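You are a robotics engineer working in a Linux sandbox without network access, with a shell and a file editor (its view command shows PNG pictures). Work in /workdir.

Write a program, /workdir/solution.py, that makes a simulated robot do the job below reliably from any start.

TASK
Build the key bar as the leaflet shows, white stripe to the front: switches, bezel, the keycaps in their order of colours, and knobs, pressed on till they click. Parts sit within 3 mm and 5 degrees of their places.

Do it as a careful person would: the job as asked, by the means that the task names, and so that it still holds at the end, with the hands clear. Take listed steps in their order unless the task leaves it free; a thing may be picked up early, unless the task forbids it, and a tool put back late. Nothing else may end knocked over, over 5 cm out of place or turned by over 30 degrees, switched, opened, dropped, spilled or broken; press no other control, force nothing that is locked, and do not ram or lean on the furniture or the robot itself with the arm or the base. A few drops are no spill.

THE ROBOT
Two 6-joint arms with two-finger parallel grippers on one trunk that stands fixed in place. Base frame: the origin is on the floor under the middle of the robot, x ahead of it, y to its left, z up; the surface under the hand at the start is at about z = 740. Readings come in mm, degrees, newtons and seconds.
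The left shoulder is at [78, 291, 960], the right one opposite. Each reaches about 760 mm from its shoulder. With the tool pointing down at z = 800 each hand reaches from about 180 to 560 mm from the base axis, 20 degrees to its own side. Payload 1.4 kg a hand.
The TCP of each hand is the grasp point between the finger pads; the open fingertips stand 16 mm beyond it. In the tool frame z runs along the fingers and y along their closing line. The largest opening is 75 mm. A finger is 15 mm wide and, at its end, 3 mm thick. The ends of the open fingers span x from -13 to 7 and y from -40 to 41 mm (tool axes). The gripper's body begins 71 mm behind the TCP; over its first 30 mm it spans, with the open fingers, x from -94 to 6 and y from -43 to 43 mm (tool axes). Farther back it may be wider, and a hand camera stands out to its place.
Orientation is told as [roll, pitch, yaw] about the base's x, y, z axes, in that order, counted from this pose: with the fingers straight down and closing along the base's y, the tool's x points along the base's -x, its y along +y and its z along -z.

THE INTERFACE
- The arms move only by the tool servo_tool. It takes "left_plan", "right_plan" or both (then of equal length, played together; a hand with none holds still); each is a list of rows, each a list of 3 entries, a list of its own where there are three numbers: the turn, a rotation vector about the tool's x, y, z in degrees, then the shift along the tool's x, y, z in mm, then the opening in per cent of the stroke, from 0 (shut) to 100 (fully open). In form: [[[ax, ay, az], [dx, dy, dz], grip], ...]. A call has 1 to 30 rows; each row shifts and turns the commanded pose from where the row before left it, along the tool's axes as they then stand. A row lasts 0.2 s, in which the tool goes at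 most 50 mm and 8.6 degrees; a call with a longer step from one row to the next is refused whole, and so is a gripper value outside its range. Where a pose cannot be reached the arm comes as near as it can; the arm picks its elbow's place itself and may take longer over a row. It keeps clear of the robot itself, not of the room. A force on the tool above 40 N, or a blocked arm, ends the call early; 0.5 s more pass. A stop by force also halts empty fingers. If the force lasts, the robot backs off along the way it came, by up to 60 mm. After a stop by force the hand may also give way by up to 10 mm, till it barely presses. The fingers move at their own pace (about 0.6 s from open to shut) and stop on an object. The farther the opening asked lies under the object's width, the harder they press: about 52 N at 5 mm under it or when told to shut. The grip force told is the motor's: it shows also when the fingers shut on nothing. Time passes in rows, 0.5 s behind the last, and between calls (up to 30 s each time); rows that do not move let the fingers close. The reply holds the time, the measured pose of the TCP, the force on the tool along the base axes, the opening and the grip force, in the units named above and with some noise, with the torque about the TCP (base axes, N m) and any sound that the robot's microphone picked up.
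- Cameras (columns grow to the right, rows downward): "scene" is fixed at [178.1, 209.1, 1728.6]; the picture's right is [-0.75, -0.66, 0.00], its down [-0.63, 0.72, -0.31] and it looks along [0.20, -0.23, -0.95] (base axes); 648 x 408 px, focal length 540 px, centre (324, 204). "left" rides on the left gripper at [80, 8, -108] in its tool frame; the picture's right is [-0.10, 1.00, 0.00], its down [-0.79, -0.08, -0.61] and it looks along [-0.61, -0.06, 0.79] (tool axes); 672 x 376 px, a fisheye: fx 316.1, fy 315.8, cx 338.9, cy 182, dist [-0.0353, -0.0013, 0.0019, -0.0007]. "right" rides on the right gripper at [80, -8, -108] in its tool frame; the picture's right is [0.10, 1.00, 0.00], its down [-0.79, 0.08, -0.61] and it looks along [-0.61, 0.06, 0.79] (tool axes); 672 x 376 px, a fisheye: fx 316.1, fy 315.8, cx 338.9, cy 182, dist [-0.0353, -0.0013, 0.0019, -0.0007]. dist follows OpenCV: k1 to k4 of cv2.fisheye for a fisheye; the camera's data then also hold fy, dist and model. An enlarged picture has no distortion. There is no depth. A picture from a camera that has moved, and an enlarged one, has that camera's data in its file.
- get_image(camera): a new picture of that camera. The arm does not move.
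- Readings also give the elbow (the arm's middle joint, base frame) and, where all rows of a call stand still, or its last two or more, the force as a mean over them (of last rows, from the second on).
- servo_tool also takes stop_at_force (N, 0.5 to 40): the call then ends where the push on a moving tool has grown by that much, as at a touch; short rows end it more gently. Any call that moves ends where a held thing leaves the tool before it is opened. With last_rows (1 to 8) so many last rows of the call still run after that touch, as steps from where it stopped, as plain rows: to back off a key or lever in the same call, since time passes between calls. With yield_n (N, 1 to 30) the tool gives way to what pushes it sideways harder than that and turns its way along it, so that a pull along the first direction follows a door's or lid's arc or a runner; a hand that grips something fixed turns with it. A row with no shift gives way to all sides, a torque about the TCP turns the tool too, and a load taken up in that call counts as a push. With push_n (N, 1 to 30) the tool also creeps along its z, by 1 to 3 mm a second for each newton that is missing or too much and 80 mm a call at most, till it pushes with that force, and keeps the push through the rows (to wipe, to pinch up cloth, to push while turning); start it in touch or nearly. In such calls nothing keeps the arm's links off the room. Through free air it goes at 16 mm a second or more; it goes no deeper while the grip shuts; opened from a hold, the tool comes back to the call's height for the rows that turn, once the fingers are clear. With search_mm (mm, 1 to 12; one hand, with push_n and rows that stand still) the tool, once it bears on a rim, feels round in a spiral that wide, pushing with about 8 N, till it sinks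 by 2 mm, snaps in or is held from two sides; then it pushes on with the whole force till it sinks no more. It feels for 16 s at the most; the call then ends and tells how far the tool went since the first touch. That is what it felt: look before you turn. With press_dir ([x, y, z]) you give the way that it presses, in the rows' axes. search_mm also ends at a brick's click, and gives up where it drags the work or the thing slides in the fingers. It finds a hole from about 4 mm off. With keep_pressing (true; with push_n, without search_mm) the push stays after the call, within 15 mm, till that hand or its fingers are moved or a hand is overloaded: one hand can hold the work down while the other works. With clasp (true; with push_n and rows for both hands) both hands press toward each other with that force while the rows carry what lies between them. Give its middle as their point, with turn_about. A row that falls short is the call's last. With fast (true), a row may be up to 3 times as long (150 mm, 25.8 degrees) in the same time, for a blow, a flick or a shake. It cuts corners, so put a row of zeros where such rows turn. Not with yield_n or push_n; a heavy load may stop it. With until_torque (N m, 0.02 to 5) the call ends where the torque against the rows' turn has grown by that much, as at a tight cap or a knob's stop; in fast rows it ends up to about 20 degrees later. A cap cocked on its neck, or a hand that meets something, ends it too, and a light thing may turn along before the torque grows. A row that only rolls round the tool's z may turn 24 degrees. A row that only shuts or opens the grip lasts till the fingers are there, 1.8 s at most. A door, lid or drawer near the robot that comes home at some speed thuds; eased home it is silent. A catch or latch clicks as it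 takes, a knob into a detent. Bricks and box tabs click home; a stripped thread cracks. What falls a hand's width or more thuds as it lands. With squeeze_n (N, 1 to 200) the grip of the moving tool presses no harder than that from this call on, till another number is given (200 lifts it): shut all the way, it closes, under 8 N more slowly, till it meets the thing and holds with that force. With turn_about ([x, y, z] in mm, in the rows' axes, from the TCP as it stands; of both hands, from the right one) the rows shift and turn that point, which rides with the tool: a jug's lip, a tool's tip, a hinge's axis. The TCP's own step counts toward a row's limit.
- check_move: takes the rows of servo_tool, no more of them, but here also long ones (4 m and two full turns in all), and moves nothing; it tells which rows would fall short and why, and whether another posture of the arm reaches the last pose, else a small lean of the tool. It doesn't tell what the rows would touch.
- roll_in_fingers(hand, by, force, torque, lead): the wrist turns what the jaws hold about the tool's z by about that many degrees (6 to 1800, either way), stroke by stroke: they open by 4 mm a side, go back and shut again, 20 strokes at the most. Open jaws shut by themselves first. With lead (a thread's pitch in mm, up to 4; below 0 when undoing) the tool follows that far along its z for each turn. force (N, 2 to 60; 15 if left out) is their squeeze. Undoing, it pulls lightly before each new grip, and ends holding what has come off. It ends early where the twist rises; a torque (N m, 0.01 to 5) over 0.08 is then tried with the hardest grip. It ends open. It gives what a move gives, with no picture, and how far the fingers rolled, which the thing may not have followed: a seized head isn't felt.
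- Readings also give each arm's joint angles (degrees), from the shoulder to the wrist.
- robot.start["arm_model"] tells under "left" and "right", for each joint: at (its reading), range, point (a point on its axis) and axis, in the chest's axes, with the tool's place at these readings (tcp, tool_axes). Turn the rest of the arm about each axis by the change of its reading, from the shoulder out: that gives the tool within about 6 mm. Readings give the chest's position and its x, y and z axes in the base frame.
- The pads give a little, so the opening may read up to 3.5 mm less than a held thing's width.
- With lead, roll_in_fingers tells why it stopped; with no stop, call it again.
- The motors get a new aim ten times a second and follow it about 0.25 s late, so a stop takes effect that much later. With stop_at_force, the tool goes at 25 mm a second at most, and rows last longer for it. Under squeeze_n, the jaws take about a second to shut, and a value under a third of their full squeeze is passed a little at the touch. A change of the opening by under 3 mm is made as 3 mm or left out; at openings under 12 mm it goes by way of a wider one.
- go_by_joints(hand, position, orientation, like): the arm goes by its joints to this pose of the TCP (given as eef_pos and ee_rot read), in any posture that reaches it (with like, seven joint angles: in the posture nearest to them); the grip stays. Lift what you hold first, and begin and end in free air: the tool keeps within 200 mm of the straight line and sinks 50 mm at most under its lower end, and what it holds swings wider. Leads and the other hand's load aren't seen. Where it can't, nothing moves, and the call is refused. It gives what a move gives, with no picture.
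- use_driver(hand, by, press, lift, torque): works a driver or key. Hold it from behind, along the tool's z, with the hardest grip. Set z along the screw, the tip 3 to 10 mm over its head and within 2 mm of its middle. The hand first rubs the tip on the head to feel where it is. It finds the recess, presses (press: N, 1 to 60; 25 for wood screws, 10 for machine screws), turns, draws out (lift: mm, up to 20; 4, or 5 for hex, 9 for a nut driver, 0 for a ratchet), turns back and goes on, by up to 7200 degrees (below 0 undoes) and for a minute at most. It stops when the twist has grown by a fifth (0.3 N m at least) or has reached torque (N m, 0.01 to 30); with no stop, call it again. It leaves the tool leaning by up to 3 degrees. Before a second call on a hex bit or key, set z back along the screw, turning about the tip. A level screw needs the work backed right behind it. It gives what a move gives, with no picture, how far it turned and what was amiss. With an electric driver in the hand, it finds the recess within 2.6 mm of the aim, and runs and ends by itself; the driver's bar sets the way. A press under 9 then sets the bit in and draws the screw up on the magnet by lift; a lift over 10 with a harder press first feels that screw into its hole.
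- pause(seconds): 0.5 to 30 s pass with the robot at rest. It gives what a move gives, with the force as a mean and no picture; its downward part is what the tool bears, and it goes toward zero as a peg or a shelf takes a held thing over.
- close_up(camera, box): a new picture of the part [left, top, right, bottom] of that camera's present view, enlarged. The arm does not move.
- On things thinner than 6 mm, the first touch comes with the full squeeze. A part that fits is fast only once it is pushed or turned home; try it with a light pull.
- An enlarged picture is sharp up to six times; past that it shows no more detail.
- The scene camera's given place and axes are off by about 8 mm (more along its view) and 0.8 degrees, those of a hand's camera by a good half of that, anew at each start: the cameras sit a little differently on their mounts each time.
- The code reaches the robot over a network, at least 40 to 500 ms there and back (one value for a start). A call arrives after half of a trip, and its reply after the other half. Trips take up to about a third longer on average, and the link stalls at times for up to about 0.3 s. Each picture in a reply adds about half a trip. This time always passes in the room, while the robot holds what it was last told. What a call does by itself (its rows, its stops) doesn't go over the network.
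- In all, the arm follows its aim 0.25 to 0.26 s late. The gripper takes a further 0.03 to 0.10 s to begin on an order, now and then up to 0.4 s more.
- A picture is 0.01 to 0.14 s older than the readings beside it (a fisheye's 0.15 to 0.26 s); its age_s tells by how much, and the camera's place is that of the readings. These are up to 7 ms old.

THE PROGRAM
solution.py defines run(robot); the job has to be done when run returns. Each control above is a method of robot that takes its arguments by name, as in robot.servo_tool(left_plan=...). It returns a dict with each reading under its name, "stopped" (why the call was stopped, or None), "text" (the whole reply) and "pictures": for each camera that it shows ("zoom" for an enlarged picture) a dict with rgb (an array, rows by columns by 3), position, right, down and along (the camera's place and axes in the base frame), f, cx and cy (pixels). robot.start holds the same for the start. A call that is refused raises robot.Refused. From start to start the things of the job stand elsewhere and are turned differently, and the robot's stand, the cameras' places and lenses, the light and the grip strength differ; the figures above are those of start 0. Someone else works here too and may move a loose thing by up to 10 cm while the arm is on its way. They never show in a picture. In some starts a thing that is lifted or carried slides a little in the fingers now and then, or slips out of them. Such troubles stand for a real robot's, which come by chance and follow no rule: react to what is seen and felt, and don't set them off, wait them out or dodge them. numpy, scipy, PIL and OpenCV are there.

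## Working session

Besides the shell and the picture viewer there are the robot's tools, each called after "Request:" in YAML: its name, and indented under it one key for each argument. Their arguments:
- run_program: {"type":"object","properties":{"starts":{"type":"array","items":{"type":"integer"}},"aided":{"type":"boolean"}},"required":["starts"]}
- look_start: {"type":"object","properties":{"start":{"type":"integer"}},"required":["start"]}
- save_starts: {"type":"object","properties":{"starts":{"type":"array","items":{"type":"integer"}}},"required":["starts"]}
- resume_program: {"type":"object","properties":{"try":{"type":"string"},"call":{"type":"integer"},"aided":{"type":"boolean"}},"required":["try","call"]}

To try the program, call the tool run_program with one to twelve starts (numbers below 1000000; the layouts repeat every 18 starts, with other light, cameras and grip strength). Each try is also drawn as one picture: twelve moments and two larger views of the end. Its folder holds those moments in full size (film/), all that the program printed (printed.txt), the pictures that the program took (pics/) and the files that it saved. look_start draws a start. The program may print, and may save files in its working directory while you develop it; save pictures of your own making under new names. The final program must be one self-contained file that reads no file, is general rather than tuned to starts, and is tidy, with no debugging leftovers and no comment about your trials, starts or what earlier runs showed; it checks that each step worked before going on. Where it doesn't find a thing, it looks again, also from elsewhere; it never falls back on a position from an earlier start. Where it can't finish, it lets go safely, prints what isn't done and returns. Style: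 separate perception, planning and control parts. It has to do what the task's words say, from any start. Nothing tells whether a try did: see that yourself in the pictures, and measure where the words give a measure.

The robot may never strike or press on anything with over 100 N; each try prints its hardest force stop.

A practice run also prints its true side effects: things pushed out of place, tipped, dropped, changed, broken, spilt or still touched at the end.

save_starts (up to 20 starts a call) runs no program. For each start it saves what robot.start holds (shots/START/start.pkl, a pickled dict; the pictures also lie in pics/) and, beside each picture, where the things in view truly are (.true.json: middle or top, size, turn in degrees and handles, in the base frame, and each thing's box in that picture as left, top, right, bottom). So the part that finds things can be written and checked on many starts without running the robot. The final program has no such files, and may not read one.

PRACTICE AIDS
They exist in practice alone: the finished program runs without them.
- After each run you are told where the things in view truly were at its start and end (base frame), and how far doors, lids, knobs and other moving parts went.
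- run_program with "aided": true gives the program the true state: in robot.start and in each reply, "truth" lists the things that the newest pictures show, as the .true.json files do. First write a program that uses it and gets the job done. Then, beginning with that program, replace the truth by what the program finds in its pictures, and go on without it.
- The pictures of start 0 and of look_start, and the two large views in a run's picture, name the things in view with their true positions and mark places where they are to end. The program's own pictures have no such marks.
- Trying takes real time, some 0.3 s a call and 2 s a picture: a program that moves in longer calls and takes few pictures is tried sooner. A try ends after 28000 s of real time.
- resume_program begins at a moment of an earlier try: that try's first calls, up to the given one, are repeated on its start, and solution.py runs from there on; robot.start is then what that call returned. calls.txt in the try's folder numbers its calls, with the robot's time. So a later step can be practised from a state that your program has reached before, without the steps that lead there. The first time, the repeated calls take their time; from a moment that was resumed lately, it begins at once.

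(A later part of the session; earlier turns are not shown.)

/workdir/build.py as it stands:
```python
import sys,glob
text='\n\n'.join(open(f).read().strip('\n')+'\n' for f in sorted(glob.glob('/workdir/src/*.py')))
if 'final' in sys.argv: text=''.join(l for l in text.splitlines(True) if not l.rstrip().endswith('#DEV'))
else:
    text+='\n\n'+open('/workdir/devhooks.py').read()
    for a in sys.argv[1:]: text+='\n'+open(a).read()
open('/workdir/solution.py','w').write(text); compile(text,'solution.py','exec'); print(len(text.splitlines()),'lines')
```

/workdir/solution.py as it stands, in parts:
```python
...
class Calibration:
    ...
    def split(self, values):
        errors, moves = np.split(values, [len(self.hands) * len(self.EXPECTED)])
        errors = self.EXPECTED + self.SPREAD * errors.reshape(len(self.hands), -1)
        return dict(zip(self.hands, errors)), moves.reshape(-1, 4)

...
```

View /workdir/runs/066_start194/film.png

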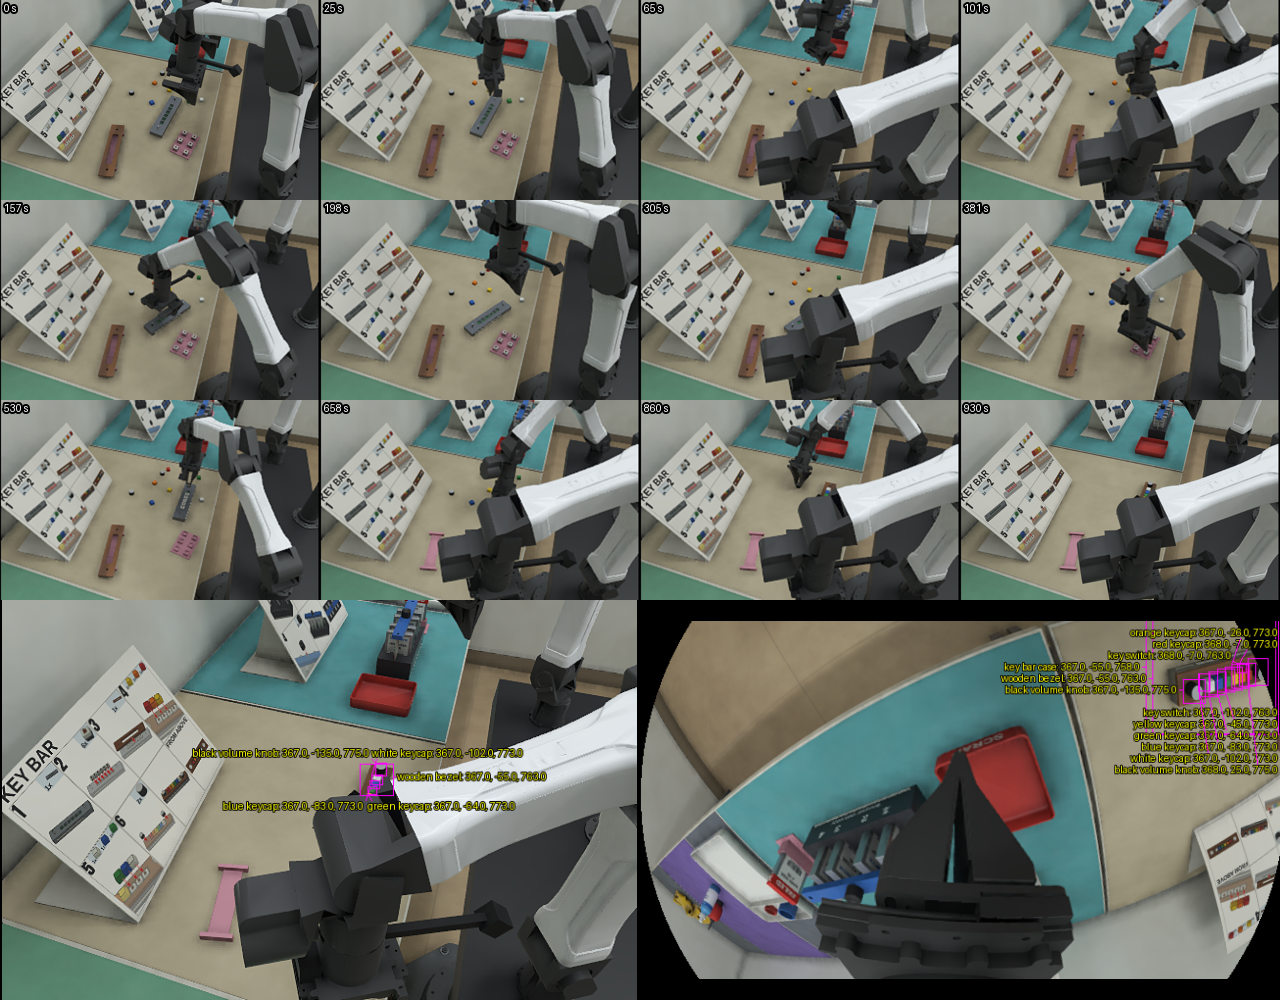

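```bash
cd /workdir && python3 build.py final && cp solution.py final_v1.py && grep -n "DEV\|log(\|shot(\|open(\|print(\|truth\|pickle" solution.py; awk 'length>120' solution.py | wc -l; python3 -m pyflakes solution.py 2>&1 | head; sed -n 1,420p solution.py
```

```text
2535 lines
664:# Each hue as log(red / green) and log(blue / green), counted from the mat's own, which is tan.
672:    """log(red / green), log(blue / green) and log brightness."""
673:    logs = np.log(rgb.astype(np.float32) + 8)
717:def footprint(*groups):
774:        self.paper = footprint(*(GRID[sheet] for sheet in sheets if min(rectangle_round(sheet)[1]) > 64))
803:        pale &= thorough | ~footprint(*(carry(patch.pose, rectangle(*patch.size + 6, 0)) for patch in found))
1144:        holders = footprint(*(GRID[part] for part in regions(smoothed(smoothed(pink & ~mat, 0, 6), 34, 20), 1000)))
1204:        return self.bar not in (None, thing) and footprint(self.bar.corners)[cells_of(thing.middle)]
1217:        things = footprint(*(thing.corners for thing in self.things))
1218:        high = ~grown(~holders, 8) | footprint(
1250:        self.fixtures = np.maximum(self.fixtures, footprint(points) * np.float32(TABLE + 18))
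1258:                heights = np.maximum(heights, footprint(corners) * np.float32(corners[:, 2].max()))
1620:            room = np.minimum(room, distances_to(footprint(carry(place, CASE.shape.corners))) - 10)
1717:        return {thing: distances_to(footprint(thing.corners))[cells].min(1) < radius + 24 for thing in self.scene.loose}
2519:                print(f"Setback: {trouble}.")
2533:        print("The key bar is built.")
2535:        print("Not done:", ", ".join(seat.kind.name for seat in job.remaining) or "the last check of the bar")
0
python3.13: No module named pyflakes
"""Builds the key bar: six switches, the bezel, six keycaps in their order of colours, and two knobs.

Perception finds the parts by their colour and fits their known edges to the hand cameras' pictures.
Planning chooses where the case is to lie, and for each part a hand, a grip and, if need be, a place
to set it down and take it anew. Control lands each part on its seat by sight and presses it home.
"""
from collections import defaultdict
from contextlib import suppress
from dataclasses import dataclass, field, replace

import cv2
import numpy as np
from scipy.optimize import least_squares
from scipy.spatial import ConvexHull
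from scipy.spatial.transform import Rotation


class Setback(Exception):
    """A step did not work; it may be tried again."""


class Bump(Setback):
    """The arm was stopped by force, or fell short."""


class Replan(Setback):
    """A thing lies otherwise than was planned for, but it is known where."""


# ======================================================================================
# Geometry (mm and degrees; a pose is a 4 x 4 matrix)
# ======================================================================================

UP = np.array([0.0, 0.0, 1.0])
POINTING_DOWN = np.diag([-1.0, 1.0, -1.0, 1.0])


def norm(vector):
    return float(np.linalg.norm(vector))


def unit(vector):
    return np.asarray(vector, float) / max(norm(vector), 1e-12)


def wrapped(angle, period=360.0):
    return (angle + period / 2) % period - period / 2


def bearing(vector):
    return float(np.degrees(np.arctan2(vector[1], vector[0])))


def rotation(vector):
    """The rotation matrix of a rotation vector."""
    return cv2.Rodrigues(np.radians(np.asarray(vector, float)))[0]


def rotation_vector(matrix):
    return Rotation.from_matrix(matrix[..., :3, :3]).as_rotvec(degrees=True)


def from_axes(axes):
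    """The rotation matrix nearest to these three axes."""
    return Rotation.from_matrix(np.array(axes, float).T).as_matrix()


def make_pose(position=(0, 0, 0), turned=(0, 0, 0)):
    """A pose from a position and a rotation vector or matrix."""
    pose = np.eye(4)
    pose[:3, :3] = turned if np.ndim(turned) == 2 else rotation(turned)
    pose[:3, 3] = position
    return pose


def shift(x=0.0, y=0.0, z=0.0):
    return make_pose((x, y, z))


def turn(x=0.0, y=0.0, z=0.0):
    return make_pose(turned=(x, y, z))


def inverse(pose):
    return make_pose(-pose[:3, :3].T @ pose[:3, 3], pose[:3, :3].T)


def carry(pose, points):
    """Points of the pose's own frame, told in the outer frame."""
    return np.asarray(points, float) @ pose[:3, :3].T + pose[:3, 3]


def carry_each(poses, points):
    """The same for an array of poses: one row of points for each."""
    return points @ poses[:, :3, :3].transpose(0, 2, 1) + poses[:, None, :3, 3]


def own_step(first, second):
    """Shift and turn from the first pose to the second, in the first one's axes."""
    step = inverse(first) @ second
    return np.r_[step[:3, 3], rotation_vector(step)]


def outer_step(first, second):
    """Shift and turn from the first pose to the second, in the outer axes."""
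    turned = second[..., :3, :3] @ np.swapaxes(first[..., :3, :3], -1, -2)
    return np.concatenate([second[..., :3, 3] - first[..., :3, 3], rotation_vector(turned)], -1)


def moved(pose, step):
    """The pose after a step in the outer axes."""
    return make_pose(pose[:3, 3] + step[:3], rotation(step[3:]) @ pose[:3, :3])


def heading(pose):
    return bearing(pose[:3, 0])


def tilt_of(pose):
    return float(np.degrees(np.arccos(np.clip(pose[2, 2], -1, 1))))


def levelled(pose):
    return make_pose(pose[:3, 3], (0, 0, heading(pose)))


def rectangle(length, width, z, x=0.0):
    return np.array([(x + a * length / 2, b * width / 2, z) for a, b in ((-1, -1), (1, -1), (1, 1), (-1, 1))])


def circle(radius, z, x=0.0, count=20):
    angles = np.arange(count) * 2 * np.pi / count
    return np.c_[x + radius * np.cos(angles), radius * np.sin(angles), np.full(count, z)]


def rounded_square(width, radius, z):
    angles = np.radians([quarter + angle for quarter in (0, 90, 180, 270) for angle in (0.01, 30, 60, 89.99)])
    arcs = np.c_[np.cos(angles), np.sin(angles)]
    return np.c_[np.sign(arcs) * (width / 2 - radius) + radius * arcs, np.full(len(arcs), z)]


def lattice(*lines):
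    """All points whose coordinates come from these lists."""
    return np.stack(np.meshgrid(*lines, indexing="ij"), -1).reshape(-1, len(lines)).astype(float)


# ======================================================================================
# The kit: the parts' shapes, grips and seats, and the gripper's shape
# ======================================================================================

TABLE, HOLDER = 740.0, 752.6
BAR_LENGTH, BAR_WIDTH, CASE_HEIGHT = 204.0, 48.0, 20.0
PITCH = 19.05
SOCKETS = (np.arange(6) - 2.5) * PITCH
SHAFTS = (-80.0, 80.0)
STRIPE_TO_FRONT = -90.0
ANY_CHANGE = (0, 0, 0)
CAP_CUES = dict(red=(0.1, -1, -0.4), orange=(0, -0.7, -0.7), yellow=(-0.1, 0, -1),
                green=(0.1, 1, -0.3), blue=(0.1, -0.2, 1), white=(-0.35, 0.3, 1))


class Shape:
    """Edges to look for, each with a cue (the change of Lab colour from inside to outside),
    and convex solids that hide what lies behind them."""

    def __init__(self):
        self.lines, self.outlined, self.solids = [], [], []

    def add_line(self, points, cue, closed=True, facing=None):
        """A line of fixed edges; with facing, it shows only from that side."""
        points = np.asarray(points, float)
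        starts, ends = (points, np.roll(points, -1, 0)) if closed else (points[:-1], points[1:])
        self.lines.append((starts, ends, unit(cue), facing))
        return self

    def add_body(self, vertices, cue=None, solid=True):
        """A convex body; with a cue, its outline against the background is looked for."""
        vertices = np.vstack(vertices)
        if cue is not None:
            self.outlined.append((vertices, unit(cue)))
        if solid:
            self.solids.append((vertices, np.unique(ConvexHull(vertices).equations.round(3), axis=0)))
        return self

    def add_shape(self, other, pose):
        axes = pose[:3, :3]
        self.lines += [(carry(pose, starts), carry(pose, ends), cue, None if facing is None else axes @ facing)
                       for starts, ends, cue, facing in other.lines]
        self.outlined += [(carry(pose, vertices), cue) for vertices, cue in other.outlined]
        self.solids += [(carry(pose, vertices), planes @ inverse(pose)) for vertices, planes in other.solids]
        return self

    def uncued(self):
        """The same shape, with any change of colour taken for an edge."""
        shape, cue = Shape(), unit(ANY_CHANGE)
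        shape.lines = [(starts, ends, cue, facing) for starts, ends, _, facing in self.lines]
        shape.outlined, shape.solids = [(vertices, cue) for vertices, _ in self.outlined], self.solids
        return shape

    @property
    def corners(self):
        return np.vstack([vertices for vertices, _ in self.solids])

    @property
    def middle(self):
        return (self.corners.min(0) + self.corners.max(0)) / 2

    def contains(self, point):
        return any((planes @ (*point, 1) < 0).all() for _, planes in self.solids)

    def edges_seen_from(self, eye):
        edges = [(starts, ends, cue) for starts, ends, cue, facing in self.lines
                 if facing is None or (eye - starts[0]) @ facing > 0]
        for vertices, cue in self.outlined:
            along = unit(vertices.mean(0) - eye)
            right = unit(np.cross(along, np.eye(3)[np.argmin(np.abs(along))]))
            local = (vertices - eye) @ np.array([right, np.cross(along, right), along]).T
            flat = (1000 * local[:, :2] / np.maximum(local[:, 2:], 1.0)).astype(np.float32)
            outline = vertices[cv2.convexHull(flat, clockwise=True, returnPoints=False)[:, 0]]
            edges.append((outline, np.roll(outline, -1, 0), cue))
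        return (np.vstack([starts for starts, _, _ in edges]), np.vstack([ends for _, ends, _ in edges]),
                np.vstack([np.tile(cue, (len(starts), 1)) for starts, _, cue in edges]))


def case_shape(covered):
    """Origin: the middle of the top; the stripe is on the side at -y. Covered by the bezel, its top does not show."""
    shape = Shape().add_body([rectangle(BAR_LENGTH, BAR_WIDTH, z) for z in (-CASE_HEIGHT, 0)])
    for x in SHAFTS:
        shape.add_body([circle(2.96, 0, x), circle(2.96, 16.2, x), circle(2.16, 17, x)], ANY_CHANGE)
    if not covered:
        shape.add_line(rectangle(BAR_LENGTH, BAR_WIDTH, 0), (0, 0, 1))
        for x in SOCKETS:
            shape.add_line(rectangle(14.33, 14.33, 0, x), (0.7, 0.6, -0.4))
    return shape


def bezel_shape(cue, top):
    """Origin: the middle of the underside; its rounded upper edges show at the height `top`."""
    faces = (0, top)
    shape = Shape().add_body([rectangle(BAR_LENGTH, BAR_WIDTH, z) for z in faces], cue, solid=False)
    shape.add_line(rectangle(117.2, 20.5, top), ANY_CHANGE)
    for x in SHAFTS:
        shape.add_line(circle(3.4, 6, x), (0.8, 0.3, 0.4))
    for side in (-1, 1):
        shape.add_body([rectangle(43.4, BAR_WIDTH, z, side * 80.3) for z in faces])
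        shape.add_body([rectangle(BAR_LENGTH, 13.75, z) + (0, side * 17.125, 0) for z in faces])
    return shape


def switch_shape(sunk):
    """Origin: under the middle of the flange. Sunk in a tray or socket, its base does not show."""
    housing = ((14.55, 0.86, 1.7), (14.55, 0.86, 5.8), (14.15, 0.66, 6.28), (13.15, 0.26, 6.48))
    base = ((12.6, 0.8, -4.6), (13.8, 0.8, -3.6), (13.8, 0.8, 0.3))
    shape = Shape().add_body([rounded_square(*level) for level in housing], (-0.7, 0.4, 0.5) if sunk else ANY_CHANGE)
    shape.add_body([rectangle(15.55, 15.55, z) for z in (0.3, 1.7)], (1, 0, 0))
    shape.add_line(rectangle(6.45, 6.45, 6.58), (0.7, -0.5, -0.5), facing=UP)
    shape.add_body([rectangle(*arm, z) for arm in ((4, 1.2), (1.2, 4)) for z in (6.48, 10)])
    return shape if sunk else shape.add_body([rounded_square(*level) for level in base], (1, 0, 0))


def cap_shape(cue):
    """Origin: the middle of the underside, where the hole for the switch's stem is."""
    levels = ((18.12, 1.48, 0), (17.92, 1.48, 5.14), (17.15, 1.44, 9.25), (15.7, 1.41, 12.34), (14.16, 1.0, 13.21))
    shape = Shape().add_body([rounded_square(*level) for level in levels], cue)
    return shape.add_line(rectangle(4.2, 4.2, 0)[::-1], (1, 0, 0), facing=-UP)


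def knob_shape():
    """Origin: the middle of the underside, where the hole for the shaft is."""
    shape = Shape().add_body([circle(10.93, z, count=40) for z in (0, 15.9)], (1, 0, 0.3))
    shape.add_line(circle(3.1, 0)[::-1], (1, 0, 0), facing=-UP)
    return shape.add_line(circle(10.4, 16.4, count=40), (-1, 0, 0), facing=UP)


def gripper_shape(width):
    """In the tool's frame, with the fingers that far apart."""
    outline = [(-36.1, 0, -20), (-4, 0, 16), (7, 0, 16), (7, 2.4, 16.25), (7, 3, 15), (7, 7.65, -11), (7, 15.6, -30)]
    waist = [(7, 0, -11), (7, 7.65, -11), (-28, 0, -11), (-28, 7.65, -11)]
    tip = [(-4, 0, 16), (7, 0, 16), (7, 3, 16), (-4, 3, 16)]
    root = [(7, 0, -56), (7, 27, -56), (-85, 0, -45), (-85, 27, -56)]
    shape = Shape().add_body([rectangle(105, 150, z, -45) for z in (-56, -140)])
    for side in (-1, 1):
        edge, lower, upper = ((np.array(points) + (0, width / 2, 0)) * (1, side, 1)
                              for points in (outline, tip + waist, waist + root))
        shape.add_line(edge[::-side], (1, 0, 0), closed=False).add_body([lower]).add_body([upper])
    return shape


def gripper_points(width):
    """Points on those parts of the fingers, the body and the camera that could touch something first,
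    and on the camera's line of sight."""
    depths = np.array([16, 12, 8, 3, -3, -11, -20, -30])
    backs, thicknesses = -4 - (16 - depths) * 0.89, np.interp(-depths, (-16, 11, 30), (3, 7.65, 15.6))
    finger = np.vstack([lattice(np.linspace(back, 7, 3), (width / 2, width / 2 + thickness), [depth])
                        for depth, back, thickness in zip(depths, backs, thicknesses)])
    body = np.vstack([lattice([back], np.linspace(-45, 45, 7), [depth])
                      for back, depth in ((-58, -40), (-70, -50), (-82, -56), (-94, -57), (-94, -75))])
    camera = carry(shift(80, 0, -108) @ turn(y=-37.6), lattice((-12, 12), (-22, -8, 8, 22), (-24, 0)))
    sight = np.outer(np.linspace(0.25, 0.85, 7), (80, 0, -108))
    return np.vstack([finger, finger * (1, -1, 1), body, camera, sight])


@dataclass
class Hold:
    """A pair of faces to grip: where along x, at which turns about z, how wide, and between which heights.
    A final hold also serves to put the part in its place. The fingers open wider by the play.
    A finger in a slot keeps to the camera's side by the leeway, and may land that much aside and deeper."""
    x: float
    turns: tuple
    width: float
    heights: tuple
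    final: bool = True
    play: float = 13.0
    cost: float = 0.0
    leeway: float = 0.0

    @property
    def fingertip(self):
        """A point that has to be free for one of the fingers."""
        return carry(shift(self.x) @ turn(z=self.turns[0]), (0, self.width / 2 + 1.5, self.heights[0]))


@dataclass(eq=False)
class Kind:
    """A kind of part.

    It looks the same after each period of a turn about z, and can also lie tipped by the given angles.
    Over its seat it comes to rest at the height `perch` if it misses, is safely in below `entry` and within
    `snug` of the bar's midline, and waits to be pressed home at `proud`.
    It may look otherwise `on_holder` and when it is `sunk` in its seat, and may have one `hue` all over.
    """
    name: str
    shape: Shape
    period: float
    holds: list
    tipped: tuple = ()
    perch: float = 0.0
    entry: float = 0.0
    proud: float = 0.0
    snug: float = 2.2
    on_holder: Shape = None
    sunk: Shape = None
    hue: str = None

    @property
    def long(self):
        return self.period == 180

    @property
    def round(self):
        return self.period < 90

    @property
    def attitudes(self):
        """The turns by which it can lie tipped on level ground."""
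        return [turn(y=tip) for tip in self.tipped]

    @property
    def askew(self):
        """Turns that cover the ways in which it can lie propped on something."""
        if self.long:
            return [turn(x=roll) for roll in (-30, -15, 15, 30)] + [turn(y=pitch) for pitch in (-7, 7)]
        spins = [0] if self.round else (-30, 0, 30)
        return [turn(y=tip) @ turn(z=spin) for tip in range(25, 170, 23) for spin in spins]

    def shape_on(self, support):
        return self.on_holder if self.on_holder and support > TABLE + 1 else self.shape


QUARTERS = (0, 90, 180, 270)
CASE = Kind("case", case_shape(False), 180,
            [Hold(x, (0, 180), BAR_WIDTH, (-14, 0), x == 0, cost=(x / 25) ** 2 / 2) for x in (0, -25, 25, -50, 50)]
            + [Hold(x, (90, 270), 6, (3, 16), False, cost=0.5) for x in SHAFTS])
BEZEL = Kind("bezel", bezel_shape((0.3, -1, -0.2), 5.3), 180,
             [Hold(0, (0, 180), BAR_WIDTH, (1.5, 6))]
             + [Hold(x, (90, 270), 43.4, (0.8, 6), False, cost=0.5, leeway=3.5) for x in (-80.3, 80.3)],
             perch=17, entry=15, proud=1.2, on_holder=bezel_shape(ANY_CHANGE, 6))
SWITCH = Kind("switch", switch_shape(False), 90, [Hold(0, QUARTERS, 14.55, (2.8, 6.5))], (78, 97, 143),
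              perch=5, entry=3.6, proud=1.3, on_holder=switch_shape(True), sunk=switch_shape(True))
KNOB = Kind("knob", knob_shape(), 15, [Hold(0, tuple(range(0, 360, 15)), 21.8, (5, 15))], (90, 180),
            perch=10.3, entry=8.5, proud=1.5)
CAPS = {colour: Kind(f"{colour} keycap", cap_shape(cue), 90, [Hold(0, QUARTERS, 18, (2.5, 8))], (95, 180),
                     perch=3.9, entry=2.6, proud=1.3, snug=0.6, hue=colour.replace("white", "grey"))
        for colour, cue in CAP_CUES.items()}


@dataclass(eq=False)
class Seat:
    """The place of one part, in the case's frame."""
    kind: Kind
    pose: np.ndarray

    @property
    def shape(self):
        return self.kind.sunk or self.kind.shape


# The leaflet's steps; with the stripe to the front, the keycaps run from left to right.
SEATS = ([Seat(SWITCH, shift(x)) for x in SOCKETS] + [Seat(BEZEL, shift())]
         + [Seat(cap, shift(x, 0, 6.6)) for cap, x in zip(CAPS.values(), SOCKETS)]
         + [Seat(KNOB, shift(x, 0, 6.7)) for x in SHAFTS])


def kinds_missing(seats):
    """The kind of each part that is still to be fitted when these seats hold theirs."""
    return [seat.kind for seat in SEATS if seat not in seats]


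def bar_shape(seats):
    """The case with parts on these seats; a switch under its keycap does not show."""
    shape = case_shape(any(seat.kind is BEZEL for seat in seats))
    capped = [seat.pose[0, 3] for seat in seats if seat.kind in CAPS.values()]
    for seat in seats:
        if not (seat.kind is SWITCH and seat.pose[0, 3] in capped):
            shape.add_shape(seat.shape, seat.pose)
    return shape


# ======================================================================================
# Perception: pictures, and fitting a shape's edges to them
```

```bash
cd /workdir && cat > /tmp/lint.py <<'EOF'
import ast,builtins,sys,re
src=open('/workdir/solution.py').read(); tree=ast.parse(src)
top=set(dir(builtins))
for n in tree.body:
    if isinstance(n,(ast.FunctionDef,ast.ClassDef)): top.add(n.name)
    elif isinstance(n,(ast.Import,ast.ImportFrom)):
        for a in n.names: top.add((a.asname or a.name).split('.')[0])
    else:
        for m in ast.walk(n):
            if isinstance(m,ast.Name) and isinstance(m.ctx,ast.Store): top.add(m.id)
def check(f,outer):
    stores={m.id for m in ast.walk(f) if isinstance(m,ast.Name) and isinstance(m.ctx,ast.Store)}
    args={a.arg for m in ast.walk(f) if isinstance(m,ast.arguments) for a in m.args+m.kwonlyargs+[x for x in (m.vararg,m.kwarg) if x]}
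    inner={m.name for m in ast.walk(f) if isinstance(m,ast.FunctionDef)}|{m.name for m in ast.walk(f) if isinstance(m,ast.ExceptHandler) and m.name}
    loads={m.id for m in ast.walk(f) if isinstance(m,ast.Name) and isinstance(m.ctx,ast.Load)}
    for x in loads-stores-args-inner-top-outer: print('undefined',f.name,x)
    for x in (stores|args)-loads-{'_','self'}: print('unused',f.name,x)
for n in tree.body:
    if isinstance(n,ast.FunctionDef): check(n,set())
    if isinstance(n,ast.ClassDef):
        for f in n.body:
            if isinstance(f,ast.FunctionDef): check(f,set())
names=[m.name for m in ast.walk(tree) if isinstance(m,(ast.FunctionDef,ast.ClassDef))]+[x for x in top if x not in dir(builtins)]
for x in set(names):
    if len(re.findall(r'\b'+x+r'\b',src))<2 and not x.startswith('__'): print('never used',x)
EOF
python3 /tmp/lint.py; grep -n -i "start [0-9]\|trial\|earlier run\|runs/" solution.py
```

```text
942:    trials = ([(kind, [], False) for kind in patch.kinds]
946:    for kind, leans, askew in trials:
```

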